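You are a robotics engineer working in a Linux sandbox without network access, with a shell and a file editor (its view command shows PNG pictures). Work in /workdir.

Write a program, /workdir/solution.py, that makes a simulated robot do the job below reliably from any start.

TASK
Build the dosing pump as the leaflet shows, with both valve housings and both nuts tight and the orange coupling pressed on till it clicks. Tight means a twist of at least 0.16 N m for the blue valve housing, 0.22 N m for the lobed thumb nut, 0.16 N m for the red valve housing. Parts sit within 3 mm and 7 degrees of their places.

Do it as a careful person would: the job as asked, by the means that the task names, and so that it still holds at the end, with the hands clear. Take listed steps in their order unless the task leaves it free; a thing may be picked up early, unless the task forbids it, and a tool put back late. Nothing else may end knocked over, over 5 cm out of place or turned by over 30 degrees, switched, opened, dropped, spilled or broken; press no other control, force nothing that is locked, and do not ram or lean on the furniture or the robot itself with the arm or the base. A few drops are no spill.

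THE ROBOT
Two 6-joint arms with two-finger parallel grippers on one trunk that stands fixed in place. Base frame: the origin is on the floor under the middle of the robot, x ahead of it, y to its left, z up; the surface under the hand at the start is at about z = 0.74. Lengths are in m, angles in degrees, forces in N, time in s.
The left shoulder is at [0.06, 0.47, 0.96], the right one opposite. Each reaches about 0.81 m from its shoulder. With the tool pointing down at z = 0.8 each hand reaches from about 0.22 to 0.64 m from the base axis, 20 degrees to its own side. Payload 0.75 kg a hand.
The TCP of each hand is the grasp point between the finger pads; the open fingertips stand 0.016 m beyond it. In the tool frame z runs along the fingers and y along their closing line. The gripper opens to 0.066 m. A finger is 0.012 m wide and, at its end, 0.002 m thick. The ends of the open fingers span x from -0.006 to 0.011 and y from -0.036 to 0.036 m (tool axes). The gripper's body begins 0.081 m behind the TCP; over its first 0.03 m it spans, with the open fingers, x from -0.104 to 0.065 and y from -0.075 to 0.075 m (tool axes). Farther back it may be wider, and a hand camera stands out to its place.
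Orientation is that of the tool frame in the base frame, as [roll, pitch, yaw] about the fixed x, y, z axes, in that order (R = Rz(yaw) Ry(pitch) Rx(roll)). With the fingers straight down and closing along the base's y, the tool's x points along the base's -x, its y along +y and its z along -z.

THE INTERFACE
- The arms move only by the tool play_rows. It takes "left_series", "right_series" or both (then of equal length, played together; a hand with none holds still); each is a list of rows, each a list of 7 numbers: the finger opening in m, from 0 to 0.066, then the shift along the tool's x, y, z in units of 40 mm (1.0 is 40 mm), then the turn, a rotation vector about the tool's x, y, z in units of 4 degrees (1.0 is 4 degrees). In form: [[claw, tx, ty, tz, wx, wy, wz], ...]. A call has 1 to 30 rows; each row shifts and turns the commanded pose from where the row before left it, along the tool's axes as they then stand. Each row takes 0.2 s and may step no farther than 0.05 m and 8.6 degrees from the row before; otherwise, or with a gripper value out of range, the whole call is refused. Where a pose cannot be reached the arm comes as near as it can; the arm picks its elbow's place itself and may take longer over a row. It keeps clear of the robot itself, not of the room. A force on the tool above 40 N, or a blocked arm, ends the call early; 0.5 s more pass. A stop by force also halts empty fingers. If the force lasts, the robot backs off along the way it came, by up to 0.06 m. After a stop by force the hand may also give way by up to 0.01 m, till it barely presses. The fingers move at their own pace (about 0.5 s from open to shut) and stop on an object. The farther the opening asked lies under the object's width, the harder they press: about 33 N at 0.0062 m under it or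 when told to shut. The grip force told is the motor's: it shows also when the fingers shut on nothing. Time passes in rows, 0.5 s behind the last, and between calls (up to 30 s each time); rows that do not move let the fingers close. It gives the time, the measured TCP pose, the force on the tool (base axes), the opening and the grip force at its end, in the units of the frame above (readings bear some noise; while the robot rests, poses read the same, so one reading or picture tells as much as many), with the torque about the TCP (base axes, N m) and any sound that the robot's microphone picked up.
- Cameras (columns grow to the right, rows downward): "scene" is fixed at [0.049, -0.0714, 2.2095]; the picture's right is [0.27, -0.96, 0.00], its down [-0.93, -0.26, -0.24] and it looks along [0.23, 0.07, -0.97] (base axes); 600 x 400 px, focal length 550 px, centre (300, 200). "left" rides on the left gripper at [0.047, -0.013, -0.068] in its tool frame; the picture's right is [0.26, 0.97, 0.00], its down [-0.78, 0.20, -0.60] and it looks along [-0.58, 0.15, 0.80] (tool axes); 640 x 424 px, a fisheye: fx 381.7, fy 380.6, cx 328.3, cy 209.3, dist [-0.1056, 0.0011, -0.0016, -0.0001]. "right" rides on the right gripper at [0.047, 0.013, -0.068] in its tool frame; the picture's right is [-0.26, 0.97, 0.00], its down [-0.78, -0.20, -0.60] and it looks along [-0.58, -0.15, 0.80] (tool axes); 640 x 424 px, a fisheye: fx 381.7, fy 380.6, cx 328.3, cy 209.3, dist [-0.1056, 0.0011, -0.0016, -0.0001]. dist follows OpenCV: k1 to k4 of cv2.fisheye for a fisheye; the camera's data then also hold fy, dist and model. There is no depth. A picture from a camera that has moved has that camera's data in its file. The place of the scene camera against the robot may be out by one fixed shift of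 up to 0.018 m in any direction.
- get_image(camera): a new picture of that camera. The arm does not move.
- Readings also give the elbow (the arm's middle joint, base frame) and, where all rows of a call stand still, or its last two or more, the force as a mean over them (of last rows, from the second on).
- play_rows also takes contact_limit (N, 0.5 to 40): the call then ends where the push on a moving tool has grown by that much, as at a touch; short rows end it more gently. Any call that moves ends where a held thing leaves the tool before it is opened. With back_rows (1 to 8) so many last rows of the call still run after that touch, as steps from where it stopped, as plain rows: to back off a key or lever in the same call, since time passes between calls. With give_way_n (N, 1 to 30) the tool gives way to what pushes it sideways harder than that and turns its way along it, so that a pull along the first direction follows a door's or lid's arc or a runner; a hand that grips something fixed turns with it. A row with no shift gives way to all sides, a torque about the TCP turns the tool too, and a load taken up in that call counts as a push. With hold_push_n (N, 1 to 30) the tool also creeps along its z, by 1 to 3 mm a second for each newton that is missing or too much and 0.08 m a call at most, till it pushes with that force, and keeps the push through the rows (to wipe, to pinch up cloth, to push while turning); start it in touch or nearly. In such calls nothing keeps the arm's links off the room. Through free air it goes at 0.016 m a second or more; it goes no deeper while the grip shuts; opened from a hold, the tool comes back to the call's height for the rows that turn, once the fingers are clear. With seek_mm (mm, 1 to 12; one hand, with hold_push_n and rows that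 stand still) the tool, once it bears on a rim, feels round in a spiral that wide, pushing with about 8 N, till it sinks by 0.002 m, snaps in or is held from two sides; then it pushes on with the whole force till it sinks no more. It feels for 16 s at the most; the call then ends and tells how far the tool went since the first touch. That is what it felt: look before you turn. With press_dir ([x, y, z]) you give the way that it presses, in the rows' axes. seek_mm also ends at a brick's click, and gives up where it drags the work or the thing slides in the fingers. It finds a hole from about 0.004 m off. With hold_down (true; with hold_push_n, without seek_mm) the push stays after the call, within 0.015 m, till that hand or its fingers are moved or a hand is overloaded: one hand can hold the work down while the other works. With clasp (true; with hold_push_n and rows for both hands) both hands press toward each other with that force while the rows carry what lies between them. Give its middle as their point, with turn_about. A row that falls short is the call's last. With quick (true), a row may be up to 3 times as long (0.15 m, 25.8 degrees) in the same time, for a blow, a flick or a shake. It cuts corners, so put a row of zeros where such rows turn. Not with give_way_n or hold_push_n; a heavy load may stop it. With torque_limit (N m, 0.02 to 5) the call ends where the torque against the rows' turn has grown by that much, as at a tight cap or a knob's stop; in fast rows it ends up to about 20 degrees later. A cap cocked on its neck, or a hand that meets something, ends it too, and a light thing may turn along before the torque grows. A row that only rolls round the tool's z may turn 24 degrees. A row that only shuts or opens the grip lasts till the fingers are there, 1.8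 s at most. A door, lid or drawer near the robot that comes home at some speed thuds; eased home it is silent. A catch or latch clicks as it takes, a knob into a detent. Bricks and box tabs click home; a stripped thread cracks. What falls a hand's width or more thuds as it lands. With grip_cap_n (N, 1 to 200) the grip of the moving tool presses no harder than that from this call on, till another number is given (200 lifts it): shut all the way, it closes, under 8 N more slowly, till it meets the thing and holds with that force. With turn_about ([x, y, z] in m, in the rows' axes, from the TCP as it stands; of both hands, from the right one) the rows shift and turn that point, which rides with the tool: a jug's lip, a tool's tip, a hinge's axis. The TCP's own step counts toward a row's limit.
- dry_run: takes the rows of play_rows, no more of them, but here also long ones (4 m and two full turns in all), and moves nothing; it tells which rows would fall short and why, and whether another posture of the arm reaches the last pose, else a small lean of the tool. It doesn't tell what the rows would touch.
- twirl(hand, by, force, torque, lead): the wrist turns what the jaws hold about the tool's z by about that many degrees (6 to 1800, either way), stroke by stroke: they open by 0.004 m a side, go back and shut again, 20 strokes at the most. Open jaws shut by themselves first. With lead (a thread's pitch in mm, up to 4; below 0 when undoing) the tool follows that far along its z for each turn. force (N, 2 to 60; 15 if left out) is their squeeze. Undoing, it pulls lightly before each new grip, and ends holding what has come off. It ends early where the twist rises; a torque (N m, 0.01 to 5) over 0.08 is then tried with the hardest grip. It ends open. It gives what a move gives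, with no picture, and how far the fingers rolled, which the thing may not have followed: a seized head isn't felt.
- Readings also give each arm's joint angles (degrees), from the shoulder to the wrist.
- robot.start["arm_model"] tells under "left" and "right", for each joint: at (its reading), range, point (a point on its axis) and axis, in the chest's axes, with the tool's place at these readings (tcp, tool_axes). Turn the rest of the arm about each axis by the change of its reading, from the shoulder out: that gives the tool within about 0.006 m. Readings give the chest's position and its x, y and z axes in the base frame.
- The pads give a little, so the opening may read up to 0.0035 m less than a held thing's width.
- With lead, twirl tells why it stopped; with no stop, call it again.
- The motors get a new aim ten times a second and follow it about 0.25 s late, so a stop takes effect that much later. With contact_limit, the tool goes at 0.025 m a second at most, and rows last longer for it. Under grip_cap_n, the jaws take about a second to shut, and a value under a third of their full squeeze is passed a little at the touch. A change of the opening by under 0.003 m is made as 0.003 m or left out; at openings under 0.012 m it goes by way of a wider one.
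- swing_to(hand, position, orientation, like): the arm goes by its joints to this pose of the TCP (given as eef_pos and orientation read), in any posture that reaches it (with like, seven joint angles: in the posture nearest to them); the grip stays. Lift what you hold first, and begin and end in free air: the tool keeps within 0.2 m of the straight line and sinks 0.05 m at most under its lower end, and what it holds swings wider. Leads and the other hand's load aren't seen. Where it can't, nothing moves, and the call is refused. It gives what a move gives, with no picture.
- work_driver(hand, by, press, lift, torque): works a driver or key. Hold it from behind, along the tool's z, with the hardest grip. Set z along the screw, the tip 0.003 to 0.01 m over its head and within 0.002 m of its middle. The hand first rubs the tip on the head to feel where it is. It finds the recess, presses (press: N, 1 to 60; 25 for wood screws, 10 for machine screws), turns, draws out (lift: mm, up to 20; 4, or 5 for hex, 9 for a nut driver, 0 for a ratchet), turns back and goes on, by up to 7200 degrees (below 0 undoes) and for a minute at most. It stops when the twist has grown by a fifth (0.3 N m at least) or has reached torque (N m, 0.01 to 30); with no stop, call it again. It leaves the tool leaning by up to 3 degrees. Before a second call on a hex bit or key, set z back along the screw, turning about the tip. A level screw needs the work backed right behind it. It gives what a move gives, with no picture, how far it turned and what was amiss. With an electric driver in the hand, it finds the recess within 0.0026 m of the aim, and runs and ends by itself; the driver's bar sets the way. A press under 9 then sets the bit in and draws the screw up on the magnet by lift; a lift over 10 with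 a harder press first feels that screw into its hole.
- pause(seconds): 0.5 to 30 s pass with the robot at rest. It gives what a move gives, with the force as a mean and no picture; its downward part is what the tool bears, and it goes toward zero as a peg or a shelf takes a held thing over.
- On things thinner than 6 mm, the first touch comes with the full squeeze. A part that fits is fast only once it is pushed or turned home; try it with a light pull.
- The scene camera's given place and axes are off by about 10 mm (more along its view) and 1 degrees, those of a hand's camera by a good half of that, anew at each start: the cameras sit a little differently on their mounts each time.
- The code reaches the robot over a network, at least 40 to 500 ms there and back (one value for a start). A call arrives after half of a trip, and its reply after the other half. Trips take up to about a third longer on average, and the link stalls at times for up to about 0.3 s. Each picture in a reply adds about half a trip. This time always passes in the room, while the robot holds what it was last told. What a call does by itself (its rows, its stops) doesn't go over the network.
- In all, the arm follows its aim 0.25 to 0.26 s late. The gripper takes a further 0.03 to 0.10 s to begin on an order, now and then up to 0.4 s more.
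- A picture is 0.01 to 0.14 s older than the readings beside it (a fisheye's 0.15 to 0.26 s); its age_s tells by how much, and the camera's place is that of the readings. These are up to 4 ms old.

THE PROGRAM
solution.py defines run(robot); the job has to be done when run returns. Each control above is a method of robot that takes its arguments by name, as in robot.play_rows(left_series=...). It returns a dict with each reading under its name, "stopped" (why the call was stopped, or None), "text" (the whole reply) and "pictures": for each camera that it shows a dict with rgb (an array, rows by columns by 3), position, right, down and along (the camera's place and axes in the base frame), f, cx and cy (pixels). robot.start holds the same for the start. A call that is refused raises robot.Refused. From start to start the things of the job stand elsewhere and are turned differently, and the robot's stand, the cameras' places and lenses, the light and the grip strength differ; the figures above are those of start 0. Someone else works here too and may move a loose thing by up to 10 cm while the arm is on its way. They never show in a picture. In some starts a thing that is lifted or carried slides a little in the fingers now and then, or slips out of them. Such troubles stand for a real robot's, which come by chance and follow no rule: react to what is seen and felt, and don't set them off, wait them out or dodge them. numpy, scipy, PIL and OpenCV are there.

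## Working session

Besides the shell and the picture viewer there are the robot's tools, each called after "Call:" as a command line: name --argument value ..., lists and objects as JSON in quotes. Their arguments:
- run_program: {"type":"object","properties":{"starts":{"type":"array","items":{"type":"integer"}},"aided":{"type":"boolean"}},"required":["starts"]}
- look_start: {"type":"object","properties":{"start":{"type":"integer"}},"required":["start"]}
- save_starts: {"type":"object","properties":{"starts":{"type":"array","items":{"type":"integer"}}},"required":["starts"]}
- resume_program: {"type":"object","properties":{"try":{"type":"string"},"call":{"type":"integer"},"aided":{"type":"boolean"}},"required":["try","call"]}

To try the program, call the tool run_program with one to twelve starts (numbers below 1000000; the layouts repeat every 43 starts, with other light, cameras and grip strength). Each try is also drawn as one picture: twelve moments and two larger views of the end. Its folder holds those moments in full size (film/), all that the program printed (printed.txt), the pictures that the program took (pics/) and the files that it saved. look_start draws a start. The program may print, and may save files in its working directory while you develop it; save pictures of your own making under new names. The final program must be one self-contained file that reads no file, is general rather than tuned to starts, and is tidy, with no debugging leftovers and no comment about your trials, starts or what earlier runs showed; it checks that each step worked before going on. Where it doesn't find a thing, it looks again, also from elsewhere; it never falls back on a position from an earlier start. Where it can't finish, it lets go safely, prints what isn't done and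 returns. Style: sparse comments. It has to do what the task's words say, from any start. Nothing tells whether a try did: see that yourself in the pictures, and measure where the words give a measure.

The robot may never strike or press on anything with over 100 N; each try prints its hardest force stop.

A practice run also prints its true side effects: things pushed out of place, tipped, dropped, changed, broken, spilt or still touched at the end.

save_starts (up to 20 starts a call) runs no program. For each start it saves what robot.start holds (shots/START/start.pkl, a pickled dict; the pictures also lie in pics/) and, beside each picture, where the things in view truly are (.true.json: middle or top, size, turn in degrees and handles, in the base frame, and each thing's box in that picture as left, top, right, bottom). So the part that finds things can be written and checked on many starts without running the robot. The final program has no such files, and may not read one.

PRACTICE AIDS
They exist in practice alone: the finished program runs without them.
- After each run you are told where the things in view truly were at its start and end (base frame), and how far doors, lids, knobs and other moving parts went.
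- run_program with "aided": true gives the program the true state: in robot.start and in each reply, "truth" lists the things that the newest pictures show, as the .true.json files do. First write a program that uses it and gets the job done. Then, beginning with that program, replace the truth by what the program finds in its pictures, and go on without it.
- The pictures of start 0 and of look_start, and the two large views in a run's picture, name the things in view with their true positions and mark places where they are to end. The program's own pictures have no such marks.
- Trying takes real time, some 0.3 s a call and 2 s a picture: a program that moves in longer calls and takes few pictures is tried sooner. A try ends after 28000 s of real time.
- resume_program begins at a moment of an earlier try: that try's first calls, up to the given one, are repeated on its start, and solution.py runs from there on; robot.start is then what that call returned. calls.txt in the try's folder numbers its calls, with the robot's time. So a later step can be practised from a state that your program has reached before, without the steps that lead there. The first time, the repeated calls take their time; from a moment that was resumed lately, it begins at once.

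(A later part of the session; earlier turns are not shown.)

```bash
cd /workdir; sed -n 620,900p solution.py
```

```text
    @property
    def azimuth(self):
        return wrap(heading(self.pose[:, 1]) - np.pi / 2)

    @property
    def tilt(self):
        along = rot_z(-self.azimuth) @ self.pose[:3, 2]
        return np.arctan2(along[0], -along[2])

    # Kinematics: motor_ is what the readings say, true_ has the calibration applied.

    def chain(self, q):
        turret = rot_z(q[0])
        forearm = turret @ rot_y(q[1] + q[2])
        rolled = forearm @ rot_z(q[3])
        tool = rolled @ rot_y(q[4]) @ rot_z(q[5])
        elbow = self.shoulder + turret @ rot_y(q[1]) @ UPPER_ARM
        wrist = elbow + FOREARM * forearm[:, 2]
        points = np.array([self.shoulder, self.shoulder, elbow, wrist, wrist, wrist])
        axes = np.array([UP, turret[:, 1], turret[:, 1], forearm[:, 2], rolled[:, 1], tool[:, 2]])
        return frame(wrist + HAND * tool[:, 2], tool), points, axes

    def motor_pose(self, q):
        return self.chain(q)[0]

    def motor_joints(self, T):
        w = T[:3, 3] - HAND * T[:3, 2] - self.shoulder
        upper, kink = length(UPPER_ARM), np.arctan2(UPPER_ARM[0], UPPER_ARM[2])
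        c = (w @ w - upper ** 2 - FOREARM ** 2) / (2 * upper * FOREARM)
        if abs(c) > 1:
            return None
        bend = np.arccos(c)
        lift = np.arctan2(length(w[:2]), w[2]) - np.arctan2(FOREARM * np.sin(bend), upper + FOREARM * c)
        M = (rot_z(heading(w)) @ rot_y(lift + bend)).T @ T[:3, :3]
        return np.array([heading(w), lift - kink, bend + kink, heading(M[:, 2]), lean(M), np.arctan2(M[2, 1], -M[2, 0])])

    def jacobian(self, q, point):
        _, points, axes = self.chain(q)
        return np.hstack([cross(axes, point - points), axes]).T

    def foot(self):
        return nudged(frame(self.shoulder), self.error[12:]) @ frame(-self.shoulder)

    def camera(self):
        return nudged(self.mount, self.error[:6])

    def true_at(self, q):
        return self.foot() @ self.motor_pose(q + self.error[6:12])

    def true_pose(self, read, q):
        return self.true_at(q) @ inv(self.motor_pose(q)) @ read

    def camera_slopes(self, view):
        """How the camera of this view moves with each of the errors."""
        error, slopes = self.error, []
        for step in np.eye(18) * 1e-4:
            self.error = error + step
            slopes.append(gap(view.pose, self.true_pose(view.read, view.joints) @ self.camera()) / 1e-4)
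        self.error = error
        return np.array(slopes).T

    def solve(self, T):
        """The joint readings at which the tool truly is at T, or None."""
        q = self.motor_joints(inv(self.foot()) @ T)
        if q is None:
            return None
        q = q - self.error[6:12]
        return q if (q > JOINT_LOW).all() and (q < JOINT_HIGH).all() else None

    # Motion. A joint moves only once its command leads it by its friction; lag is that lead.

    def reach(self, q):
        return length((self.motor_pose(q)[:3, 3] - self.shoulder)[:2])

    def band(self, q):
        return FRICTION * np.r_[1, np.clip(0.25 + self.reach(q) / 620, 0.6, 1.25), 1, 1, 1, 1]

    def series(self, poses):
        steps = [inv(A) @ B for A, B in zip(poses, poses[1:])]
        return {self.name + '_series': [
            [self.asked / 1000, *(s[:3, 3] / 40).tolist(), *(rotvec(s[:3, :3]) / DEG / 4).tolist()] for s in steps]}

    def rows(self, poses, **options):
        for i in range(0, len(poses) - 1, 30):
            try:
                self.note(self.robot.play_rows(**self.series(poses[i:i + 31]), **options))
            except self.robot.Refused as refusal:
                raise Trouble(f'a move was refused ({refusal})') from None
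            if self.reply['stopped'] or 'out of reach' in self.reply['text']:
                return False
        return True

    def allows(self, path):
        """Whether the robot would follow these joint readings without meeting itself."""
        path = np.array([self.joints, *path])
        along = np.r_[0, np.cumsum(abs(np.diff(path, axis=0)).max(1) + 1e-6)]
        poses = [self.motor_pose(np.array([np.interp(s, along, q) for q in path.T])) for s in np.linspace(0, along[-1], 31)]
        try:
            return 'fall short' not in self.robot.dry_run(**self.series(poses))['text']
        except self.robot.Refused:
            return False

    def command(self, aims, speed=40.0, rest=0, **options):
        """Takes the command through these joint angles, speed mm a row at the most."""
        last = self.joints + self.lag
        poses = [self.motor_pose(last)]
        for aim in aims:
            count = 1
            while True:
                part = [self.motor_pose(q) for q in np.linspace(last, aim, count + 1)]
                steps = np.array([gap(A, B) for A, B in zip(part, part[1:])])
                excess = max(length(steps[:, :3]).max() / speed, length(steps[:, 3:]).max() / (8.4 * DEG))
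                if excess <= 1:
                    break
                count = int(count * excess) + 1
            poses += part[1:]
            last = aim
        done = self.rows(poses + poses[-1:] * rest, **options)
        self.lag = (last - self.joints) * done
        return done

    def settle_lag(self, before):
        """A joint that has moved since then is led by just its friction."""
        moved, band = self.joints - before, self.band(self.joints)
        stirred = abs(moved) > STIR * np.where(moved * self.lag < 0, 4, 1)
        self.lag = np.where(stirred, np.sign(moved) * band, np.clip(self.lag, -1.3 * band, 1.3 * band))

    def drive(self, path, free=True, **options):
        """Runs through these joint readings."""
        aims, lag, last = [], self.lag, self.joints
        for q in path:
            lag = np.where(abs(q - last) > 0.1 * DEG, np.sign(q - last) * self.band(q), lag)
            aims.append(q + lag - SAG * (self.reach(q) - self.reach(self.joints)))
            last = q
        done = self.command(aims, **options)
        if done and free:
            self.lag = lag
        return done

    def step(self, miss, point, sink):
        """One small move: down by sink with the whole arm, and by miss mostly with the wrist."""
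        care = np.r_[1, 1, 0.5, np.ones(3) * 0.5 / DEG]
        effort = np.array([0.7, 4, 3, 0.2, 0.2, 0.1]) / DEG / (1 + abs(sink))
        A = self.jacobian(self.joints, point) * care[:, None]
        fall = np.linalg.solve(A.T @ A + np.eye(6) * (0.03 / DEG) ** 2, A[2] * care[2] * -sink)
        move = fall + np.linalg.solve(A.T @ A + np.diag(effort ** 2), A.T @ (miss * care))
        if move[1] * fall[1] < 0:
            move[1] = 0
        way = np.sign(np.r_[move[0], fall[1], move[2:]])
        slack = np.maximum(0.7 * self.band(self.joints) - way * self.lag, 0)
        slack *= np.r_[0.5, 1, 0.7, 0.5, 0.5, 0.5] * np.minimum(abs(move) / (0.1 * DEG) + SHOULDER, 1)
        before = self.joints
        done = self.command([self.joints + self.lag + move + way * slack], speed=12)
        self.settle_lag(before)
        return done

    def approach(self, goal, point, within=1.2):
        """Comes down onto the goal in shrinking steps, minding most the point given in the tool's axes."""
        lowest, pushed, waited = np.inf, 0.0, 0
        for _ in range(30):
            here = self.pose
            miss = np.r_[apply(goal, point) - apply(here, point), gap(here, goal)[3:]]
            aside, above = length(miss[:2]), -miss[2]
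            if above < -4:
                self.rise(6 - above)
                lowest = np.inf
                continue
            astray = aside > within * (1 + waited / 4) or length(miss[3:]) > 2 * DEG
            if above < 0.7 and not astray:
                break
            if above < lowest - 0.5:
                lowest, pushed = above, 0.0
            if pushed > (7 if self.held else 16) or (self.held and self.force[2] > 13) or aside > 40 or waited > 5:
                break
            sink = min(0.55 * above + 0.5, 30)
            if astray:
                sink = max(min(sink, 0.7 * above - 0.5 * aside), 0.05)
                waited += sink < 1
            pushed += sink
            if not self.step(0.7 * miss * [1, 1, 0, 1, 1, 1], apply(here, point), sink):
                break

    def rise(self, height):
        top = shifted(self.pose, height * UP)
        for _ in range(10):
            miss = gap(self.pose, top)
            if miss[2] < 4 or not self.step(0.6 * miss * [1, 1, 0, 1, 1, 1], self.pose[:3, 3], -min(miss[2], 35)):
                return

    def swing(self, centre, angle, first=None, **options):
        """Turns the tool on about the upright through centre as far as it reaches, on the circle of a first pose if given."""
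        here = self.pose if first is None else swung(first, centre, heading(self.pose[:, 1]) - heading(first[:, 1]))
        angles = np.linspace(0, angle, int(abs(angle) / (8 * DEG)) + 2)[1:]
        path = list(takewhile(lambda q: q is not None, (self.solve(swung(here, centre, a)) for a in angles)))
        return bool(path) and self.drive(path, free=self.asked > 0, **options)

    def tow(self, shift):
        """Drags what the fingers hold along the bench, then takes the pull off."""
        goal = shifted(self.pose, shift)
        for _ in range(20):
            miss = gap(self.pose, goal)
            aim = self.solve(nudged(self.pose, miss * min(0.6, 8 / length(miss[:3]))))
            if length(miss[:2]) < 4 or aim is None or not self.command([aim + self.lag], speed=6):
                break
        self.command([self.joints])

    def down(self):
        """Straight down in the axes of the commanded pose."""
        return self.motor_pose(self.joints + self.lag)[:3, :3].T @ -UP

    def press(self, force, rows=3, **options):
        """Lets the robot push straight down by feel, or pull up with a force below zero."""
        before, way = self.joints, (np.sign(force) * self.down()).tolist()
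        self.rows([np.eye(4)] * (rows + 1), hold_push_n=abs(force), press_dir=way, **options)
        self.settle_lag(before)
        if 'now the measured one' in self.reply['text']:
            self.lag = np.zeros(6)

    def bear(self, force, point, speed=12):
        """Pushes hard and straight down with a point of the tool: each joint is led as far as its load asks."""
        missing = (self.force - force * UP) * [0.6, 0.6, 1]
        lead = self.jacobian(self.joints, apply(self.read, point))[:3].T @ missing / JOINT_SPRING
        return self.command([self.joints + self.lag + lead], speed=speed, rest=3)

    def relax(self):
        """Takes the push off bit by bit, so that the hand neither drops nor jumps when it lets go."""
        ease, level = 0.5 * self.band(self.joints) * SHOULDER, self.pose[2, 3]
        for _ in range(5):
            excess = np.clip((self.force[2] - 3) / STIFFNESS, 0, 7)
            aim, lag = self.motor_joints(shifted(self.motor_pose(self.joints + self.lag), excess * UP)), self.lag
            if aim is None:
                return
            self.command([aim - ease])
            self.lag, ease = lag - ease, 0
            if self.force[2] < 6 or self.pose[2, 3] > level + 0.6:
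                return

    def grip(self, opening, rows=1, **options):
        self.asked = float(np.clip(opening, 0, OPEN))
        before = self.joints
        self.rows([np.eye(4)] * (rows + 1), **options)
        self.lag = self.lag + before - self.joints

    def hold(self, body, tool):
        """Notes how the thing sits in the tool; the fingers centre what they grip from outside."""
        self.held, self.grasp = body, inv(tool) @ body.pose
        if body.kind != 'seal':
            aside, most = apply(self.grasp, GRIPS[body.kind][1] * UP)[1], 1.5 if body.kind == 'nut' else 0.5
            self.grasp[1, 3] += np.clip(aside, -most, most) - aside

    def look(self):
        time.sleep(0.35)
        picture = self.robot.get_image(camera=self.name)['pictures'][self.name]
        if self.mount is None:
            self.mount = inv(self.read) @ camera_frame(picture)
        view = View(self, picture)
        if self.held:
            self.held.pose = view.tool @ self.grasp
        return view

    def home(self):
        return np.array([self.side * 15, -18, 112, 0, 86, 0]) * DEG

    def survey_poses(self, variant=0):
        """Views over this arm's half of the bench, with the wrist turned many ways."""
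        dx, dy, turn = ((0, 0, 0), (-45, 40, 35), (25, -45, -30))[variant % 3]
        for x, y, z, azimuth, tilt, roll in (
                (240, 400, 975, 15, -14, 0), (250, 520, 975, 20, -12, 0), (430, 520, 975, -35, 0, 15),
                (500, 330, 975, 10, 12, -15), (450, 170, 975, -25, 15, 12), (390, 60, 965, -60, 5, -10),
                (270, 90, 975, 5, -12, 0), (300, 190, 975, -100, -5, 15), (330, 330, 975, -70, -15, -15),
                (400, 230, 965, 55, -5, 10)):
            axes = pointing(self.side * (azimuth + turn) * DEG, tilt * DEG) @ rot([self.side * roll * DEG, 0, 0])
            T = frame((x + dx, self.side * (y + dy), z), axes)
            if self.solve(T) is not None:
                yield T


# ---------------------------------------------------------------- finding things

# kind: how many there are, their colour
```

```bash
cd /workdir; sed -n 1170,1620p solution.py
```

```text
            view.locate()


def calibrate(arms, views):
    """Works out the arms' errors from the pictures; tells the things that they show."""
    # What the two arms see may come together only in a second round.
    for _ in range(0 if arms[0].calibrated else 2):
        adjust(arms, landmarks(views), (40, 20, 10, 6, 4, 2, 1.5))
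    for arm in arms:
        arm.calibrated = True
    for reaches in ((6, 4), (3, 2)):
        for view in views:
            view.settle()
        found = search(views, list(STOCK))
        for reach in reaches:
            groups = [(b, [Sight.of(v, b, reach, found) for v in views if v.within(v.project(b.middle), -60)])
                      for b in found if b.kind not in ('red', 'ball', 'nut')]
            adjust(arms, [(b, [s for s in sights if len(s.P) > 8]) for b, sights in groups], (reach, reach / 2))
    return found


# ---------------------------------------------------------------- room for the hand

CELL, CORNER, CELLS = 2.0, np.array([60.0, -780.0]), (430, 780)
PLATFORM, PEDESTAL = np.array([174.0, 0, 865.0]), 108.0
MARGINS = (1, 3, 5, 8, 12, 18)


def block(xs, ys, zs, step=6.0):
    grid = np.meshgrid(*[np.linspace(a, b, int((b - a) / step) + 2) for a, b in (xs, ys, zs)])
    P = np.stack(grid, -1).reshape(-1, 3)
    return P[((P == P.min(0)) | (P == P.max(0))).any(1)]


PAD_CORNERS = np.array([[-6, 0, 16], [11, 0, 16]])
HAND_POINTS = np.vstack([block((-37, 30), (-75, 75), (-111, -81)), block((-104, -37), (-20, 20), (-111, -86)),
                         block((30, 65), (-25, 25), (-105, -70)), block((-42, 42), (-45, 45), (-220, -111), 9)])
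FINGER_POINTS = np.vstack([(piece[:4] + (piece[4:8] - piece[:4]) * t).T @ [(1 - a) * (1 - b), (1 - a) * b, a * (1 - b), a * b]
                           for piece in (FINGER[0], FINGER[1][[0, 1, 2, 3, 8, 9, 10, 11]], FINGER[1][8:])
                           for t in np.linspace(0, 1, 13)
                           for a in np.linspace(0, 1, 7) for b in np.linspace(0, 1, 3)] + [PAD_CORNERS])


def hand_points(opening):
    return np.vstack([HAND_POINTS, on_finger(FINGER_POINTS, 1, opening), on_finger(FINGER_POINTS, -1, opening)])


def fouls_stand(arm, q):
    """Whether the robot, which goes by its readings, might refuse these for coming too near its own stand."""
    P = apply(arm.motor_pose(q), HAND_POINTS) - [6, 0, 10]
    if P[:, 0].min() > PLATFORM[0]:
        return False
    by_pedestal = (length((P - arm.shoulder)[:, :2]) < PEDESTAL) & (P[:, 2] < arm.shoulder[2])
    return (by_pedestal | (P[:, 0] < PLATFORM[0]) & (P[:, 2] < PLATFORM[2])).any()


def cell(P):
    i = ((P[..., :2] - CORNER) / CELL + 0.5).astype(int)
    return np.clip(i[..., 0], 0, CELLS[0] - 1), np.clip(i[..., 1], 0, CELLS[1] - 1)


def disc(radius):
    return cv2.getStructuringElement(cv2.MORPH_ELLIPSE, (2 * int(round(radius / CELL)) + 1,) * 2)


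def stamp(heights, body):
    for prism in body.shape.prisms:
        P = apply(body.pose, prism.corners)
        mask = np.zeros(CELLS, np.uint8)
        cv2.fillConvexPoly(mask, cv2.convexHull(np.int32((P[:, :2] - CORNER)[:, ::-1] / CELL * 8)), 1, shift=3)
        heights[mask > 0] = np.maximum(heights[mask > 0], P[:, 2].max())


def bare_mat(views):
    P = np.dstack([*(np.mgrid[:CELLS[0], :CELLS[1]] * CELL + CORNER[:, None, None]), np.full(CELLS, TABLE)])
    seen, bare = np.zeros(CELLS), np.zeros(CELLS)
    for view in views:
        uv = view.project(P)
        clear = view.within(uv) & ~view.pick(view.hidden, uv)
        seen += clear
        bare += clear & view.pick(view.colour['mat'], uv)
    return (bare > 0) & (bare >= 0.2 * seen)


def clutter(mat, bodies):
    """Heights for what covers the mat besides the parts: low for small things, a steep wall for large ones."""
    parts = np.zeros(CELLS, np.float32)
    for body in bodies:
        stamp(parts, body)
    on_bench = np.maximum.accumulate(cv2.morphologyEx(np.uint8(mat), cv2.MORPH_OPEN, disc(8)), 0) > 0
    covered = np.uint8(on_bench & ~mat & (cv2.dilate(parts, disc(8)) == 0))
    wall = cv2.distanceTransform(cv2.morphologyEx(covered, cv2.MORPH_OPEN, disc(30)), cv2.DIST_L2, 5) * CELL
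    ground = np.float32(TABLE + np.minimum(4 * wall, 260) + 6 * cv2.morphologyEx(covered, cv2.MORPH_OPEN, disc(4)))
    ground[~on_bench] = TABLE - 1
    ground[:cell(PLATFORM)[0]] = PLATFORM[2]
    return ground


class Room:
    """A height map of all that stands on the bench, widened by each of the margins."""

    def __init__(self, ground, bodies):
        heights = ground.copy()
        for body in bodies:
            stamp(heights, body)
        self.maps = [cv2.dilate(heights, disc(margin)) for margin in MARGINS]

    def clearance(self, T, points):
        """The widest margin that the hand keeps; close to the fingertips less is asked for underneath."""
        P = apply(T, points)
        at, leeway = cell(P), 0.25 * (16 - points[:, 2])
        kept = 0
        for margin, heights in zip(MARGINS, self.maps):
            if (P[:, 2] - heights[at] < np.minimum(margin, leeway)).any():
                break
            kept = margin
        return kept

    def meets(self, bodies):
        """Whether any of these things would stand on, or close by, something in the room."""
        heights = np.zeros(CELLS, np.float32)
        for body in bodies:
            stamp(heights, body)
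        return (self.maps[2][heights > 0] > TABLE).any()

    def passable(self, arm, path, points):
        for a, b in zip(path, path[1:]):
            for q in np.linspace(a, b, int(abs(b - a).max() / (1.5 * DEG)) + 2):
                P = apply(arm.true_at(q), points)
                if (P[:, 2] < self.maps[-2][cell(P)] + 14).any():
                    return False
        return True

    def rising(self, arm, T, points):
        """Joint readings above T, step by step; at the end of its reach the hand leans as it rises."""
        out, axis = [], rot_z(heading(T[:3, 3] - arm.shoulder))[:, 1]
        for _ in range(12):
            for angle in (0, -4, 4, -8, 8, -12):
                above = frame(T[:3, 3] + 20 * UP, rot(angle * DEG * axis) @ T[:3, :3])
                q = arm.solve(above)
                if q is not None and (angle == 0 or self.clearance(above, points) > 3):
                    break
            else:
                break
            T = above
            out.append(q)
        return out

    def route(self, arm, goal, points):
        """Joint readings that lead up and across, and those that lead down from there onto the goal."""
        end = arm.solve(goal)
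        if end is None:
            raise Trouble('a place is out of reach')
        up, down = ([q] + self.rising(arm, T, points) for q, T in ((arm.joints, arm.pose), (end, goal)))
        home, choices = arm.home(), []
        for i in range(len(up)):
            for j in range(len(down)):
                if self.passable(arm, [up[i]] * 2, points) and self.passable(arm, [down[j]] * 2, points):
                    choices.append((i, j))
        for pull in (0, 0.25, 0.5, 1):
            for i, j in sorted(choices, key=lambda c: sum(c) + 0.1 * abs(c[0] - c[1]))[::2]:
                drawn = [q + pull * (home - q) * [0, 1, 1, 0, 0, 0] for q in (up[i], down[j])] if pull else []
                over, rest = up[1:i + 1][::-2][::-1] + drawn + [down[j]], (down[j:0:-2] + [end])[1:]
                if self.passable(arm, [up[i], *drawn, down[j]], points):
                    if arm.allows(over + rest):
                        return over, rest
                    break
        raise Trouble('no free way for the hand')


# ---------------------------------------------------------------- planning

SCREWED = ('blue', 'red', 'nut')
TILTS = np.arange(7) * 7.2 * DEG
AZIMUTHS = np.arange(-180, 180, 12) * DEG
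SEAL_WALL, TIP = 19.9, np.array([4.5, 0, 16])
# kind: width where it is gripped, height of the pads above its foot, squeeze in N
GRIPS = {'seat': (24.4, 13.5, 25), 'ball': (16, 9, 12), 'cage': (24.2, 15, 16), 'blue': (41.5, 33, 25),
         'red': (41.5, 33, 25), 'seal': (5.3, 4, 15), 'barrel': (43, 58, 18), 'piston': (11.7, 102, 30),
         'gland': (23.6, 25, 25), 'yoke': (42.4, 5, 30), 'spacer': (20.2, 5.5, 40), 'nut': (33.6, 18, 40),
         'sleeve': (22, 12, 30), 'coupling': (22, 11, 33), 'boss': (33.4, 8.5, 33), 'web': (53, 5, 30)}


def plain(body):
    """The thing's pose, less the turn of a nut's lobes."""
    if body.kind != 'nut' or is_lying(body.pose):
        return body.pose
    return frame(body.pose[:3, 3], rot_y(np.pi * (body.pose[2, 2] < 0)))


def pad(kind, pitch=0.0):
    """The middle of the grip in the tool's axes; for what is screwed it lies on the wrist's axis."""
    if kind == 'seal':
        return np.array([7.0 * (pitch >= 0), 0, 14])
    if abs(pitch) > 45 * DEG and kind in SCREWED:
        return np.array([4.0, 0, 10])
    return np.array([0.5 if kind in SCREWED else 4.0 if pitch >= 0 else 1.5, 0, 12])


def gripping(kind, pitch, aside=0.0):
    """The tool's pose in a thing's own axes, with the fingers pitched against its axis."""
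    axes, middle = pointing(np.pi / 2 * (kind == 'yoke'), pitch), pad(kind, pitch)
    below, height = (middle - PAD_CORNERS) @ axes[2], GRIPS[kind][1]
    if kind == 'piston' and abs(pitch) > 55 * DEG:
        height = 65
    elif abs(pitch) > 90 * DEG:
        height = min(height, SHAPES[kind].height - 2 + below.min())
    height = max(height, (9.5 if kind == 'seat' else 2) + below.max())
    return frame(np.array([0, aside, height]) - axes @ middle, axes)


def grasp_pose(body, azimuth, tilt):
    return frame(body.pose[:3, 3], rot_z(azimuth)) @ gripping(body.kind, tilt)


def grips_of(kind):
    """The pitches and offsets with which a thing may be gripped."""
    pitches = np.r_[np.arange(-25, 25) * 7.2, 46.8, 54] * DEG
    return list(product(pitches, (SEAL_WALL, -SEAL_WALL) if kind == 'seal' else (0,)))


def hover(kind, pose):
    """How far above the grasp the fingertips are well clear of the thing."""
    shape, height = SHAPES[kind], max(GRIPS[kind][1], 6)
    return 26 + (shape.radius if is_lying(pose) else shape.height - height if pose[2, 2] > 0 else height)


def opening_for(kind, pose):
    """The fingers have to pass the gland's flange unless it stands upright."""
    width = 2 * SHAPES[kind].radius if kind == 'gland' and lean(pose) > 0.5 else GRIPS[kind][0]
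    return min(width + (14 if kind == 'seal' else 20), OPEN)


def pose_cost(arm, T, room, points, rise):
    """How awkward it is to come down onto T from so far above."""
    if T[2, 2] > -0.35 or abs(T[2, 1]) > 0.45:
        return np.inf
    low = arm.solve(T)
    high = None if low is None else arm.solve(shifted(T, rise * UP))
    if high is None or apply(T, points)[:, 2].min() < TABLE + 1.5:
        return np.inf
    kept = room.clearance(T, points)
    if kept < 3 or fouls_stand(arm, low):
        return np.inf
    both = np.array([low, high]) / DEG
    tight = (np.maximum(45 - both[:, 2].min(), 0) / 12) ** 2 + (np.maximum(28 - both[:, 4].min(), 0) / 9) ** 2
    tight += (np.maximum(both[:, 4].max() - 108, 0) / 9) ** 2 + (np.maximum(abs(both[0, 5]) - 130, 0) / 25) ** 2
    return 22 / kept + tight + (abs(both[:, 3]).max() / 55) ** 2 + abs(both[0, 5]) / 250


class Site:
    """A pose in which a thing is taken or set down; lift is how far above it the way is clear of all."""

    def __init__(self, kind, pose, room, lift=None, shunned=()):
        self.kind, self.pose, self.room, self.shunned, self.on_base = kind, pose, room, shunned, lift is not None
        self.rise = lift + 22 if self.on_base else hover(kind, pose)
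        self.points = hand_points(GRIPS[kind][0] + 8 if self.on_base else opening_for(kind, pose))
        self.tables = {}

    def among(self, room):
        site = copy(self)
        site.room, site.tables = room, {}
        return site

    def best(self, arm, grip):
        """The cost and the best way round, for a tool that lies at grip in the thing's axes."""
        spins = (0, np.pi) if self.kind in ('yoke', 'web') else AZIMUTHS
        tools = [self.pose @ frame(R=rot_z(spin)) @ grip for spin in spins]
        costs = np.array([pose_cost(arm, T, self.room, self.points, self.rise) for T in tools])
        for other, axes in self.shunned:
            costs += [3 * (other is arm and length(rotvec(T[:3, :3] @ axes.T)) < 0.6) for T in tools]
        if self.on_base and self.kind in SCREWED:
            ahead = np.array([np.roll(costs, k) for k in range(12)])
            costs = ahead[:5].max(0) + 0.25 * (np.maximum.accumulate(ahead) > 12).sum(0)
        T = tools[costs.argmin()]
        slant = ((np.pi - lean(T)) / (40 * DEG)) ** 2 + (T[2, 1] / 0.3) ** 2 + (max(T[2, 0], 0) / 0.4) ** 2
        return costs.min() + slant, spins[costs.argmin()]

    def table(self, arm):
        """The cost and the best way round for each grip."""
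        if arm not in self.tables:
            self.tables[arm] = np.array([self.best(arm, gripping(self.kind, *grip)) for grip in grips_of(self.kind)])
        return self.tables[arm]

    def ease(self, arms):
        """The cost of the best grip, or of the first that is good enough."""
        least = np.inf
        for grip, arm in product(sorted(grips_of(self.kind), key=lambda grip: abs(grip[0] - 0.2)), arms):
            least = min(least, self.best(arm, gripping(self.kind, *grip))[0])
            if least < 9:
                break
        return least

    def scarcity(self, arms):
        """A cost that is the higher, the fewer grips will do."""
        return 60 / (sum((self.table(arm)[:, 0] < 20).sum() for arm in arms) + 0.5)


class Move:
    """The best arm and grip to bring a thing from one site to another."""

    def __init__(self, arms, start, site):
        costs = np.array([start.table(arm)[:, 0] + (1.5 if site.on_base else 1) * site.table(arm)[:, 0] for arm in arms])
        a, k = np.unravel_index(costs.argmin(), costs.shape)
        self.cost, self.arm, self.site = costs[a, k], arms[a], site
        pitch, aside = grips_of(site.kind)[k]
        self.grip = frame(R=rot_z(start.table(self.arm)[k, 1])) @ gripping(site.kind, pitch, aside)
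        self.pad = pad(site.kind, pitch)


def rough_grip(arms, body, room):
    """The best way to get the fingers round a thing at all, though it may turn in them."""
    options = []
    for opening in (OPEN, 48, 36):
        points = hand_points(opening)
        for arm, azimuth, tilt, roll in product(arms, AZIMUTHS, np.arange(-3, 10) * 7.2 * DEG, (0, 0.3, -0.3)):
            axes, middle = pointing(azimuth, tilt) @ rot([roll, 0, 0]), pad(body.kind, tilt)
            T = frame(body.middle - axes @ middle, axes)
            rise = max(TABLE + 2 - apply(T, points)[:, 2].min(), 0)
            T, skew = shifted(T, rise * UP), np.sin(2 * np.arccos(axes[:, 1] @ body.pose[:3, 2]))
            cost = pose_cost(arm, T, room, points, hover(body.kind, body.pose)) + 6 * skew ** 2 + rise + 5 * abs(roll)
            cost += 3 * sum(other is arm and length(rotvec(axes @ tried.T)) < 0.6 for other, tried in body.tried)
            if cost < np.inf and rise < 6:
                options.append(SimpleNamespace(cost=cost, arm=arm, grip=inv(plain(body)) @ T, pad=middle, opening=opening))
    return min(options, key=lambda move: move.cost, default=None)


def free_spots(room, body, toward, sides):
    """Open places on the bench that suit the arms on these sides and the way on toward a point."""
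    space = cv2.distanceTransform(np.uint8(room.maps[0] == TABLE), cv2.DIST_L2, 5) * CELL - body.shape.radius
    P = np.mgrid[230:640:8, -420:421:8].reshape(2, -1).T.astype(float)
    P = P[space[cell(P)] > 16]
    cost = 60 / np.minimum(space[cell(P)], 60) + length(P - toward[:2]) / 400
    for side in sides:
        cost += (np.maximum(length(P - [60, np.copysign(470, side)]) - 470, 0) / 70) ** 2
    spots = []
    for p in P[np.argsort(cost)]:
        if all(length(p - other) > 60 for other in spots):
            spots.append(p)
            yield p


def open_sites(room, body, toward, sides):
    """Groups of sites on the bench: the best to stand the thing at, some to lay it at, and more to stand it at."""
    spots = list(islice(free_spots(room, body, toward, sides), 17))
    yaws = np.arange(0, 180, 45 if body.kind == 'yoke' else 180) * DEG
    best, more = ([Site(body.kind, standing(p, yaw), room) for p in group for yaw in yaws] for group in (spots[:5], spots[5:]))
    laid = [Site(body.kind, lying(body.kind, p, yaw * DEG), room) for p in spots[:3] for yaw in range(0, 360, 45)]
    return best, laid * bool(lean(body.pose) > 0.5), more


def first_move(arms, body, start, goal, room, direct=True):
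    """The first of the moves that bring a thing to the goal, by way of open places in the room if need be."""
    best = Move(arms, start, goal)
    if direct and best.cost < 14:
        return best
    options, onward = [best] * direct, {goal: 0}
    for sites in open_sites(room, body, goal.pose[:3, 3], (body.middle[1], goal.pose[1, 3])):
        for site in sites + sites:
            onward[site] = min(Move(arms, site, to).cost * (1 if to is goal else 0.5) + cost + 5
                               for to, cost in onward.items() if to is not site)
        for site in sites:
            options.append(Move(arms, start, site))
            options[-1].cost = options[-1].cost / 2 + min(onward[site], np.inf if direct else 60)
        if min((move.cost for move in options), default=np.inf) < (27 if lean(body.pose) > 0.5 else np.inf):
            break
    return min((move for move in options if move.cost < np.inf), key=lambda move: move.cost, default=None)


def turnable(arm, body, tilt, room, azimuths):
    """The elbow's bend at each azimuth of the hand on a thing, or 0 where the hand cannot work."""
    points, bends = hand_points(GRIPS[body.kind][0] + 9), []
    for T in (grasp_pose(body, azimuth, tilt) for azimuth in azimuths):
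        q = arm.solve(T)
        bends.append(q[2] if pose_cost(arm, T, room, points, 20) < 12 and q[1] < 63 * DEG and q[2] > 32 * DEG else 0)
    return np.array(bends)


def first_stroke(arm, body, room):
    """How far the hand can turn the thing on from the grip it has."""
    free = turnable(arm, body, arm.tilt, room, arm.azimuth - np.arange(5, 200, 5) * DEG) > 0
    return max(np.cumprod(free).sum(), 8) * 5 * DEG


def strokes(arms, body, room):
    """The arms, tilts, first azimuths and angles with which the thing can be turned in one grip, best first."""
    found = []
    for arm in arms:
        around = heading(body.middle - arm.shoulder) + np.arange(120, -121, -5) * DEG
        for tilt in TILTS:
            bends = turnable(arm, body, tilt, room, around)
            runs, count = ndimage.label(bends)
            for run in (np.flatnonzero(runs == k + 1) for k in range(count)):
                steps, stretched = run[-1] + 1 - run, np.maximum(50 * DEG - bends[run], 0)
                worth = np.minimum(steps, 30 + steps / 4) / (1 + (tilt / (22 * DEG)) ** 2) / (1 + (stretched / (8 * DEG)) ** 2)
                first = around[run[worth.argmax()]]
                found.append((worth.max(), arm, tilt, first, first - around[run[-1]]))
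    return [f[1:] for f in sorted(found, key=front, reverse=True) if f[4] > 15 * DEG]


def press_pose(body, azimuth, tilt):
    """The shut fingertips on the thing's top."""
    axes = pointing(azimuth, tilt)
    return frame(apply(body.pose, body.shape.height * UP) - axes @ TIP, axes)


def best_press(arms, body, room):
    points = hand_points(0)
    cost, arm, way = min(((pose_cost(arm, press_pose(body, *way), room, points, 20) + (way[1] / (8 * DEG)) ** 2, arm, way)
                          for arm in arms for way in product(AZIMUTHS, TILTS[:5])), key=lambda c: c[0])
    if cost == np.inf:
        raise Trouble(f'no way to press on the {NAMES[body.kind]}')
    return arm, way


# ---------------------------------------------------------------- the job

# In the leaflet's order. kind: its places along the base, and the height of its foot where it is let go,
# where the close fit begins, and where it clears all that is below.
PORTS, RODS = (PORT_Y, -PORT_Y), (ROD_Y, -ROD_Y)
STEPS = {'seat': (PORTS, 33, PORT_TOP, PORT_TOP), 'ball': (PORTS, 51, 49.5, 54), 'cage': (PORTS, 49.3, 53.5, 65),
         'blue': ((PORT_Y,), 35, PORT_TOP, 73), 'red': ((-PORT_Y,), 35, PORT_TOP, 73),
         'seal': ((0,), 41.5, 37.5, BOSS_TOP), 'barrel': ((0,), 36, BOSS_TOP, BOSS_TOP),
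         'piston': ((0,), BOSS_TOP, 110, 110), 'gland': ((0,), 102.5, 173, 173), 'yoke': ((0,), 118, ROD_TOP, 173),
         'spacer': (RODS, 128, ROD_TOP, ROD_TOP), 'nut': (RODS, 146.3, ROD_TOP, ROD_TOP),
         'sleeve': ((0,), 136.5, 173, 173), 'coupling': ((0,), 166, 173, 173)}
# Where the things end that fall, are screwed or are pressed into place from there.
RESTS = {'ball': 47.5, 'seal': 28, 'blue': 29, 'red': 29, 'nut': 139.3, 'coupling': 161}
# How far above its place a thing may be let go, where that is more than the errors of measuring.
SLACK = {'piston': 10, 'yoke': 6, 'spacer': 6, 'sleeve': 6}
# The aims of the tries at a close fit, toward the shoulder and across: a push drifts away from the shoulder.
ASIDES = np.array([(0.7, 0), (0.7, 0), (2.1, 0), (1.1, 1.4), (1.1, -1.4), (-0.8, 0.9), (-0.8, -0.9)])
KINDS, FASTENED = list(STEPS), SCREWED + ('coupling',)
PITCH = {'blue': 2.0, 'red': 2.0, 'nut': 1.25}
# Twists as the motors read them, with room for their friction.
NEAR_TIGHT, TIGHT = 0.22, {'blue': 0.44, 'red': 0.44, 'nut': 0.5}
# The first nut stops this short of its spacer, or it would tip the yoke.
FIRST_NUT = 1750 * DEG
# With more edge points than these, one picture is enough to place the base.
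SHOWS_WELL = 110


def grips(arm, body):
    width = GRIPS[body.kind][0]
    return arm.opening > max(width - 8, 0.4 * width)


def has_slid(arm):
    """Whether the held thing sits too differently from how it was taken, or no longer shows as it did."""
    slid = gap(*(T @ frame(GRIPS[arm.held.kind][1] * UP) for T in (arm.first_grasp, arm.grasp)))
    return length(slid[:3]) > 7 or length(slid[3:]) > 9 * DEG or (arm.seen < 0.3 and arm.held.kind in SLACK)
```

```bash
cd /workdir; sed -n 1620,2060p solution.py
```

```text
    return length(slid[:3]) > 7 or length(slid[3:]) > 9 * DEG or (arm.seen < 0.3 and arm.held.kind in SLACK)


def laden(arm, opening):
    """Points on the hand and on what it holds."""
    return np.vstack([hand_points(opening)] + ([apply(arm.grasp, arm.held.shape.corners)] if arm.held else []))


def turn_since(arm, azimuth):
    return (azimuth - arm.azimuth + 0.5) % (2 * np.pi) - 0.5


class Bench:
    """What stands where, and the looking that keeps this up to date."""

    def __init__(self, robot):
        self.arms = [Arm(robot, name) for name in ('left', 'right')]
        self.loose, self.fitted, self.base = [], [], None
        self.ground = np.full(CELLS, TABLE, np.float32)
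        self.origin, self.missed, self.strays, self.taken, self.unsure = None, [], [], [], False

    @property
    def bodies(self):
        return self.loose + self.fitted + [self.base] * (self.base is not None)

    def around(self, *without):
        return [b for b in self.bodies if b not in without]

    def room(self, *without):
        return Room(self.ground, self.around(*without))

    def spot(self, y, z):
        return self.base.pose @ frame((0, y, z))

    def look(self, arm):
        """A picture; things whose places show bare in it are noted as strays."""
        view = arm.look()
        for body in self.loose:
            if body is not arm.held and body not in self.strays and Patch(view, body).gone:
                self.strays.append(body)
        return view

    def go(self, arm, T, opening=0):
        """Travels to the tool pose T through free air, with the other arm out of the way."""
        for other in self.arms:
            if other is not arm and abs(other.joints - other.home()).max() > 5 * DEG:
                self.travel(other, other.true_at(other.home()))
        self.travel(arm, T, opening)

    def travel(self, arm, T, opening=0):
        """The fingers take another opening only where they are above all things."""
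        def drive(path):
            if path and not arm.drive([q - 0.3 * DEG * SHOULDER for q in path], rest=1):
                raise Trouble('the arm was stopped on its way')

        openings = [arm.opening] + [opening] * (opening not in (0, arm.asked))
        over, down = self.room(arm.held).route(arm, T, np.vstack([laden(arm, each) for each in openings]))
        if len(openings) > 1:
            drive(over)
            arm.grip(opening)
            drive(down)
        else:
            drive(over + down)

    def survey(self):
        """Calibrates both arms and finds the parts, looking again from elsewhere while some are missing."""
        views = []
        for arm in self.arms:
            arm.drive([arm.home()])
        for variant in range(3):
            for arm in self.arms:
                for T in arm.survey_poses(variant):
                    arm.drive([arm.solve(T)], rest=3)
                    views.append(arm.look())
                arm.drive([arm.home()])
            found = calibrate(self.arms, views)
            if len(found) == sum(count for count, _ in STOCK.values()):
                break
        self.ground = clutter(bare_mat(views), found)
        self.loose = [b for b in found if b.kind != 'base']
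        self.base = next((b for b in found if b.kind == 'base'), None)
        if self.base is None:
            raise Trouble('the base is not to be seen')
        self.origin = self.base.pose
        for body in self.loose:
            if is_lying(body.pose):
                other_way = lying(body.kind, apply(body.pose, 25 * UP), heading(-body.pose[:, 2]))
                ways = Body(body.kind, body.pose), Body(body.kind, other_way)
                body.pose = max(ways, key=lambda way: refine(views, way, self.around(body)) - mat_at_barb(views, way)).pose
            refine(views, body, self.around(body))

    def confirm(self, view, body, span):
        """Fits a thing on the bench to one close picture; tells how well they agree."""
        turns = {'nut': np.arange(-36, 36, 9), 'yoke': np.arange(-6, 7, 2)}.get(body.kind, [0])
        turns = np.arange(-12, 13, 4) if is_lying(body.pose) else np.array(turns)
        doubt = np.array([4, 4, 1.5, 1e-4, 1e-4, 0.2 if len(turns) > 1 else 1e-4])
        support, _, pose = match(view, body, self.bodies, doubt, span, turns * DEG)
        # The steeper the view, the more the bench's height says about the distance.
        ray = unit(body.middle - view.eye)
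        body.pose = shifted(pose, ray * ray[2] * (body.pose[2, 3] - pose[2, 3]) / (ray[2] ** 2 + 0.25))
        return support

    def lose(self, body):
        self.missed.append(body)
        self.loose = [b for b in self.loose if b is not body]
        self.strays += [body] * (body not in self.strays)

    def lookouts(self, near):
        """Arms and poses to search from: first about a point, then all over the bench."""
        arms = sorted(self.arms, key=lambda arm: length(near - arm.shoulder))
        for turn in (0, 60, -60):
            for arm, tilt in product(arms, (0, 15, 30)):
                axes = pointing(heading(near - arm.shoulder) + turn * DEG, tilt * DEG)
                T = frame(np.r_[near[:2], 955] + (70 + 3 * tilt) * unit(axes[:, 0] * [1, 1, 0]), axes)
                if arm.solve(T) is not None:
                    yield arm, T
                    break
        for variant, arm in product(range(2), arms):
            for T in arm.survey_poses(variant):
                yield arm, T

    def watch(self, body, top):
        """Brings an empty hand over a thing that reaches up to top; tells the arm, if one gets there."""
        room, points, options = self.room(), hand_points(OPEN), []
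        for arm, azimuth, tilt in product(self.arms, AZIMUTHS, TILTS):
            axes = pointing(azimuth, tilt)
            T = frame(body.middle - axes[:, 2] * (top + 45 - body.middle[2]) / np.cos(tilt), axes)
            options.append((pose_cost(arm, T, room, points, 20) + (tilt / (25 * DEG)) ** 2, arm, T))
        for cost, arm, T in sorted(options, key=front)[:5]:
            if cost < np.inf and not any(arm.held for arm in self.arms):
                with suppress(Trouble):
                    self.go(arm, T, OPEN)
                    return arm

    def close_views(self, body, known):
        """Up to three pictures of a thing on the bench from close by."""
        arm = self.watch(body, TABLE + max(body.shape.height, 2 * body.shape.radius))
        views = list(self.glances(arm, self.look(arm), body, known)) if arm else []
        for view in views:
            view.cover([b for b in known if length(b.middle - view.eye) < length(body.middle - view.eye)])
        return views

    def look_for(self, kind, near, known):
        """Searches for a thing that is not where it was thought to be."""
        def holds_up(body):
            refine(views, body, known)
            return kind not in LEANS or way_up(self.close_views(body, known) or views, body, known) > 0.3

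        views = []
        for arm, T in self.lookouts(near):
            try:
                self.go(arm, T, 0 if arm.held else OPEN)
            except Trouble:
                continue
            views.append(self.look(arm))
            views[-1].cover(known)
            for body in search(views, [kind], known, self.ground, self.missed):
                if len(views) > 1 or body.score > 0.6:
                    first = copy(body)
                    if holds_up(body):
                        return body
                    self.missed += [first, first]
        for body in search(views, [kind], known, self.ground):
            if body.score > 0.55 and holds_up(body):
                return body
        raise Trouble(f'no {NAMES[kind]} is to be seen')

    def move_base(self, pose):
        for body in self.fitted:
            body.pose = pose @ inv(self.base.pose) @ body.pose
        self.base.pose = pose

    def pump(self):
        """The base and the parts that stand firmly on it as one thing, and all the other things."""
        firm = [b for b in self.fitted if b.kind not in ('ball', 'seal', 'nut', 'coupling')]
        level = standing(self.base.pose[:3, 3], heading(self.base.pose[:, 0]))
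        return Body('base', level, joined(self.base, firm)), self.around(self.base, *firm)

    def locate(self, view):
        """Follows the base, which may slide; tells by how many edge points it shows, or 0 if that is in doubt."""
        (pump, others), doubt = self.pump(), np.array([3, 3, 0.8, 0.002, 0.002, 0.02])
        support, count, pose = match(view, pump, others, doubt, 11, np.arange(-3, 4) * 1.3 * DEG)
        if length(gap(pump.pose, pose)[:2]) > 2.8:
            sight = fit([view], pump, doubt / [3, 3, 1, 1, 1, 2], others, (6, 4, 2.5))[0]
            if length(gap(pump.pose, pose)[:2]) > 2 and favour(view, pump, others, pump.pose, pose) < 0.17:
                support, count, pose = sight.support(pump.pose), min(len(sight.P), SHOWS_WELL), pump.pose
        if support < 0.42 + 12 / (count + 1):
            return 0
        self.move_base(pose)
        return count

    def glances(self, arm, view, body, others):
        """This picture, then two from poses near by at which the most of the thing should show."""
        yield view
        opening, options, used = 0 if arm.held else OPEN, [], [view.tool]
        room, points = self.room(arm.held), laden(arm, opening or arm.opening)
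        P = apply(body.pose, body.shape.outline(apply(inv(body.pose), view.eye), 3)[0])
        for x, y, z, turn in product((-45, 0, 45), (-90, -45, 0, 45, 90), (15, 60), (-30, 0, 30)):
            T = shifted(swung(view.tool, view.tool[:3, 3], turn * DEG), rot_z(arm.azimuth) @ [x, y, z])
            if arm.solve(T) is not None and room.clearance(T, points) >= 12:
                screens = [Body(b.kind, T @ arm.grasp) if b is arm.held else b for b in others]
                options.append((view.moved(T).shows(P, screens).sum() / (150 + length(np.array([x, y, z, turn]))), T))
        for _, T in sorted(options, key=front, reverse=True)[:20]:
            if len(used) < 3 and all(length(gap(T, other)[:3]) > 40 for other in used):
                with suppress(Trouble):
                    self.go(arm, T, opening)
                    used.append(T)
                    yield self.look(arm)

    def find_base(self, arm, view):
        """Makes sure of the base, from aside where it is hidden; tells whether this view was enough."""
        counts = []
        for seen in self.glances(arm, view, *self.pump()):
            counts.append(self.locate(seen))
            if counts[-1] > SHOWS_WELL:
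                break
        if not any(counts):
            self.strays.append(self.base)
            raise Trouble('the base is not where it was')
        return len(counts) == 1

    def find_strays(self):
        self.taken, self.strays = [], [b for b in self.strays if b not in self.fitted]
        while self.strays:
            self.loose = [b for b in self.loose if b not in self.strays]
            stray = self.strays.pop()
            if stray is self.base:
                pose = self.look_for('base', stray.middle, self.loose).pose
                self.origin = pose @ frame(R=rot_z(np.pi * (pose[:2, 0] @ stray.pose[:2, 0] < 0)))
                self.move_base(self.origin)
            else:
                with suppress(Trouble):
                    self.loose.append(self.look_for(stray.kind, stray.middle, self.bodies))
        # A ball inside the seal is reckoned to lie at its wall, where a finger would push it.
        for seal, ball in product(self.loose, repeat=2):
            off = (ball.middle - seal.middle) * [1, 1, 0]
            if (seal.kind, ball.kind) == ('seal', 'ball') and length(off) < 12:
                ball.pose = standing(seal.middle + 12 * unit(off))

    def gauge(self, view, body):
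        """How far above its place a fitted thing shows, and how well its edges agree there."""
        if body.kind == 'ball':
            probes = Body('ball', body.pose), Body('bore', body.pose)
            ball, bore = (fit([view], b, spread(0.5, 0.05), (), (4, 2.5))[0].support(b.pose) for b in probes)
            return 0, ball * (bore < min(0.76, ball + 0.22))
        found = []
        for rise in (0, 2, -2, 4, 6, 8, 11, 14, 17, 20):
            probe = Body(body.kind, shifted(body.pose, rise * UP))
            doubt = np.array([0.5, 0.5, 1.5, 0.002, 0.002, 0.1])
            sight = fit([view], probe, doubt, self.around(body), (6, 4, 2.5))[0]
            found.append((sight.support(probe.pose) - 0.004 * rise, probe.pose))
        support, pose = max(found, key=lambda f: f[0])
        return pose[2, 3] - body.pose[2, 3], support


class Job(Bench):
    def __init__(self, robot):
        super().__init__(robot)
        self.todo = {kind: list(step[0]) for kind, step in STEPS.items()}

    # Taking and carrying

    def get_round(self, body, move, opening):
        """Brings the open fingers round a thing on the bench."""
        arm = move.arm
        for tries_left in (2, 1, 0):
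            self.go(arm, shifted(plain(body) @ move.grip, hover(body.kind, body.pose) * UP), opening)
            view, was = self.look(arm), body.pose
            support, score = self.confirm(view, body, 7 if body.kind == 'piston' else 12), Patch(view, body).score
            settled = length(gap(was, body.pose)[:2]) < 6
            if support < np.interp(score, (0, 0.2, 0.6), (0.5, 0.36, 0.25)) or not (settled or tries_left):
                self.lose(body)
                raise Trouble(f'the {NAMES[body.kind]} is no longer there')
            if settled:
                break
        goal = plain(body) @ move.grip
        body.tried.append((arm, goal[:3, :3]))
        arm.approach(goal, move.pad)
        if length(gap(arm.pose, goal)[:3]) > 5:
            raise Trouble(f'the fingers did not get round the {NAMES[body.kind]}')

    def pick(self, body, move):
        arm = move.arm
        self.get_round(body, move, opening_for(body.kind, body.pose))
        arm.grip(0, grip_cap_n=GRIPS[body.kind][2])
        view = self.look(arm)
        self.confirm(view, body, 3)
        arm.traced = Traced(view, body, self.around(body))
        arm.hold(body, view.tool)
        arm.first_grasp = arm.grasp
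        arm.rise(25)
        self.check_hold(arm)

    def check_hold(self, arm):
        """Finds how the held thing sits in the fingers now."""
        view, body = self.look(arm), arm.held
        if not grips(arm, body):
            raise Trouble(f'the {NAMES[body.kind]} is not in the fingers')
        hinge = frame(apply(view.tool, pad(body.kind)), rot_z(arm.azimuth) @ rot([np.arcsin(view.tool[2, 1]), 0, 0]))
        most = body.shape.height - GRIPS[body.kind][1] + 4
        arm.seen, body.pose = track(view, Body(body.kind, body.pose, arm.traced), self.around(body), hinge, most)
        arm.hold(body, view.tool)
        return view

    def let_go(self, arm, body):
        arm.held = None
        arm.relax()
        arm.grip(max(GRIPS[body.kind][0], arm.opening * (arm.asked == 0)) + 9)

    def goal(self, arm, site):
        """The thing's pose at the site that suits the hand's grip on it, and how far short of it the fingers get."""
        for short in (0, 1.5, 3, 4.5, 6):
            cost, spin = site.best(arm, shifted(inv(arm.grasp), short * site.pose[2, :3]))
            if cost < np.inf:
                return site.pose @ frame(R=rot_z(spin)), short
        raise Trouble(f'the {NAMES[arm.held.kind]} sits badly in the fingers')

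    def set_down(self, arm, site):
        """Stands the held thing on the bench; the third place that stops it short is taken as it is."""
        body, (goal, _), last = arm.held, self.goal(arm, site), len(self.taken) > 1
        self.go(arm, shifted(goal, 25 * UP) @ inv(arm.grasp))
        view, there = self.check_hold(arm), Body(body.kind, goal)
        P = np.vstack([at_height(ring(r) + there.middle[:2], TABLE) for r in np.arange(6, body.shape.radius + 14, 4)])
        bare = view.pick(view.colour['mat'], view.project(P[view.shows(P, self.bodies)]))
        if last or (~bare).sum() < 0.2 * len(bare) + 8:
            arm.approach(shifted(goal, UP) @ inv(arm.grasp), arm.grasp[:3, 3], 2.5)
            arm.press(1, rows=3)
        off = gap(goal, arm.pose @ arm.grasp)[:3]
        if off[2] > 6 and not last:
            self.taken.append(there)
            arm.rise(25)
            raise Trouble(f'the place for the {NAMES[body.kind]} is not free')
        body.pose = shifted(goal, off * [1, 1, 0])
        self.let_go(arm, body)
        arm.rise(hover(body.kind, body.pose))
        if off[2] > 6:
            self.lose(body)
            raise Trouble(f'the {NAMES[body.kind]} does not stand')

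    def shed(self, arm):
        """Lets the held thing go just above an open place, where it is to be looked for."""
        body, room = arm.held, Room(self.ground, self.around(arm.held) + self.taken)
        spots, points = list(islice(free_spots(room, body, body.middle, [arm.side]), 8)), laden(arm, OPEN)
        for tilt, p in product(sorted(TILTS, key=lambda tilt: abs(tilt - arm.tilt)), spots):
            T = frame(R=pointing(heading(p - arm.shoulder[:2]), tilt))
            T[:3, 3] = np.r_[p - Body(body.kind, T @ arm.grasp).middle[:2], TABLE + 3 - apply(T, points)[:, 2].min()]
            if pose_cost(arm, T, room, points, 25) < 12:
                self.go(arm, shifted(T, 25 * UP))
                arm.approach(T, arm.grasp[:3, 3], 2.5)
                body.pose = arm.pose @ arm.grasp
                self.let_go(arm, body)
                arm.rise(hover(body.kind, body.pose))
                return self.strays.append(body)
        raise Trouble(f'no room to put the {NAMES[body.kind]} down')

    def put_back(self, arm):
        body = arm.held
        room = Room(self.ground, self.around(body) + self.taken)
        for site in sum(open_sites(room, body, body.middle, [arm.side]), []):
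            if site.best(arm, shifted(inv(arm.grasp), 4 * site.pose[2, :3]))[0] < 30:
                return self.set_down(arm, site)
        self.shed(arm)

    def snatch(self, body):
        """Takes a thing that no proper grip reaches as it comes, to an open place; tells whether there was a way."""
        move = rough_grip(self.arms, body, self.room())
        if move:
            self.get_round(body, move, move.opening)
            move.arm.grip(0, grip_cap_n=GRIPS[body.kind][2])
            move.arm.held, move.arm.grasp = body, inv(move.arm.pose) @ body.pose
            move.arm.rise(25)
            self.shed(move.arm)
            self.find_strays()
        return move is not None

    def grip_on(self, arms, handles, *without):
        """The grip that suits these places of a handle, once loose things are out of the hand's way."""
        for _ in range(4):
            sites = [self.start(handle, self.room(*without)) for handle in handles]
            if not any(self.unblock(site, without, lambda site: site.ease(arms)) for site in sites):
                break
        move = Move(arms, sites[0], sites[-1])
        if move.cost == np.inf:
            raise Trouble('no grip to drag with')
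        return move

    def haul(self, arm, handle, shift):
        """Drags the handle that the fingers stand round, and lets go; tells how far it went."""
        arm.grip(0, grip_cap_n=GRIPS[handle.kind][2])
        start = arm.pose
        if grips(arm, handle):
            arm.tow(shift)
        moved = gap(start, arm.pose)[:3] * [1, 1, 0]
        self.let_go(arm, handle)
        arm.rise(30)
        return moved

    def haulers(self, shift):
        """The arms that can drag the heavy base this way; their first joints are too weak to take it sideways."""
        site = self.start(Body('boss', self.spot(0, DECK)), self.room(*self.loose))
        return [arm for arm in self.arms
                if abs(cross(self.base.middle - arm.shoulder, unit(shift))[2]) < 330 and site.ease([arm]) < np.inf]

    def drag_base(self, shift):
        boss = Body('boss', self.spot(0, DECK))
        move = self.grip_on(self.haulers(shift), [boss])
        arm = move.arm
        for _ in range(2):
            self.go(arm, shifted(self.spot(0, DECK) @ move.grip, 30 * UP), GRIPS['boss'][0] + 16)
            if self.find_base(arm, self.look(arm)):
                break
        arm.approach(self.spot(0, DECK) @ move.grip, move.pad)
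        self.move_base(shifted(self.base.pose, self.haul(arm, boss, shift + 4 * UP)))
        self.find_base(arm, self.look(arm))

    def drag_yoke(self, yoke, shift):
        """Drags the yoke by the web between its hole and one of its ends, half the way if no grip suits the whole."""
        def ends(y, part):
            return [Body('web', shifted(yoke.pose @ frame((0, y, 0)), t * shift)) for t in (0, part)]

        def costs(way):
            rooms = self.room(yoke), self.room(*self.loose)
            return [Move(self.arms, *(self.start(web, room) for web in ends(*way))).cost - 16 * way[1] for room in rooms]

        webs = ends(*min(product((WEB_Y, -WEB_Y), (1, 0.5)), key=costs))
        move = self.grip_on(self.arms, webs, yoke)
        move.grip = inv(yoke.pose) @ webs[0].pose @ move.grip
        self.get_round(yoke, move, OPEN)
        yoke.pose, yoke.tried = shifted(yoke.pose, self.haul(move.arm, webs[0], webs[1].middle - webs[0].middle)), []

    # Choosing what to take, and making room

    def foreseen(self, kind):
        """The parts on the base as they will be when the things of this kind have been fitted."""
        return [Body(k, self.spot(y, STEPS[k][1])) for k in KINDS[:KINDS.index(kind) + 1] for y in self.todo[k]]

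    def site(self, kind, y, room):
        _, home, _, clear = STEPS[kind]
        return Site(kind, self.spot(y, home), room, clear - home)

    def start(self, body, room):
```

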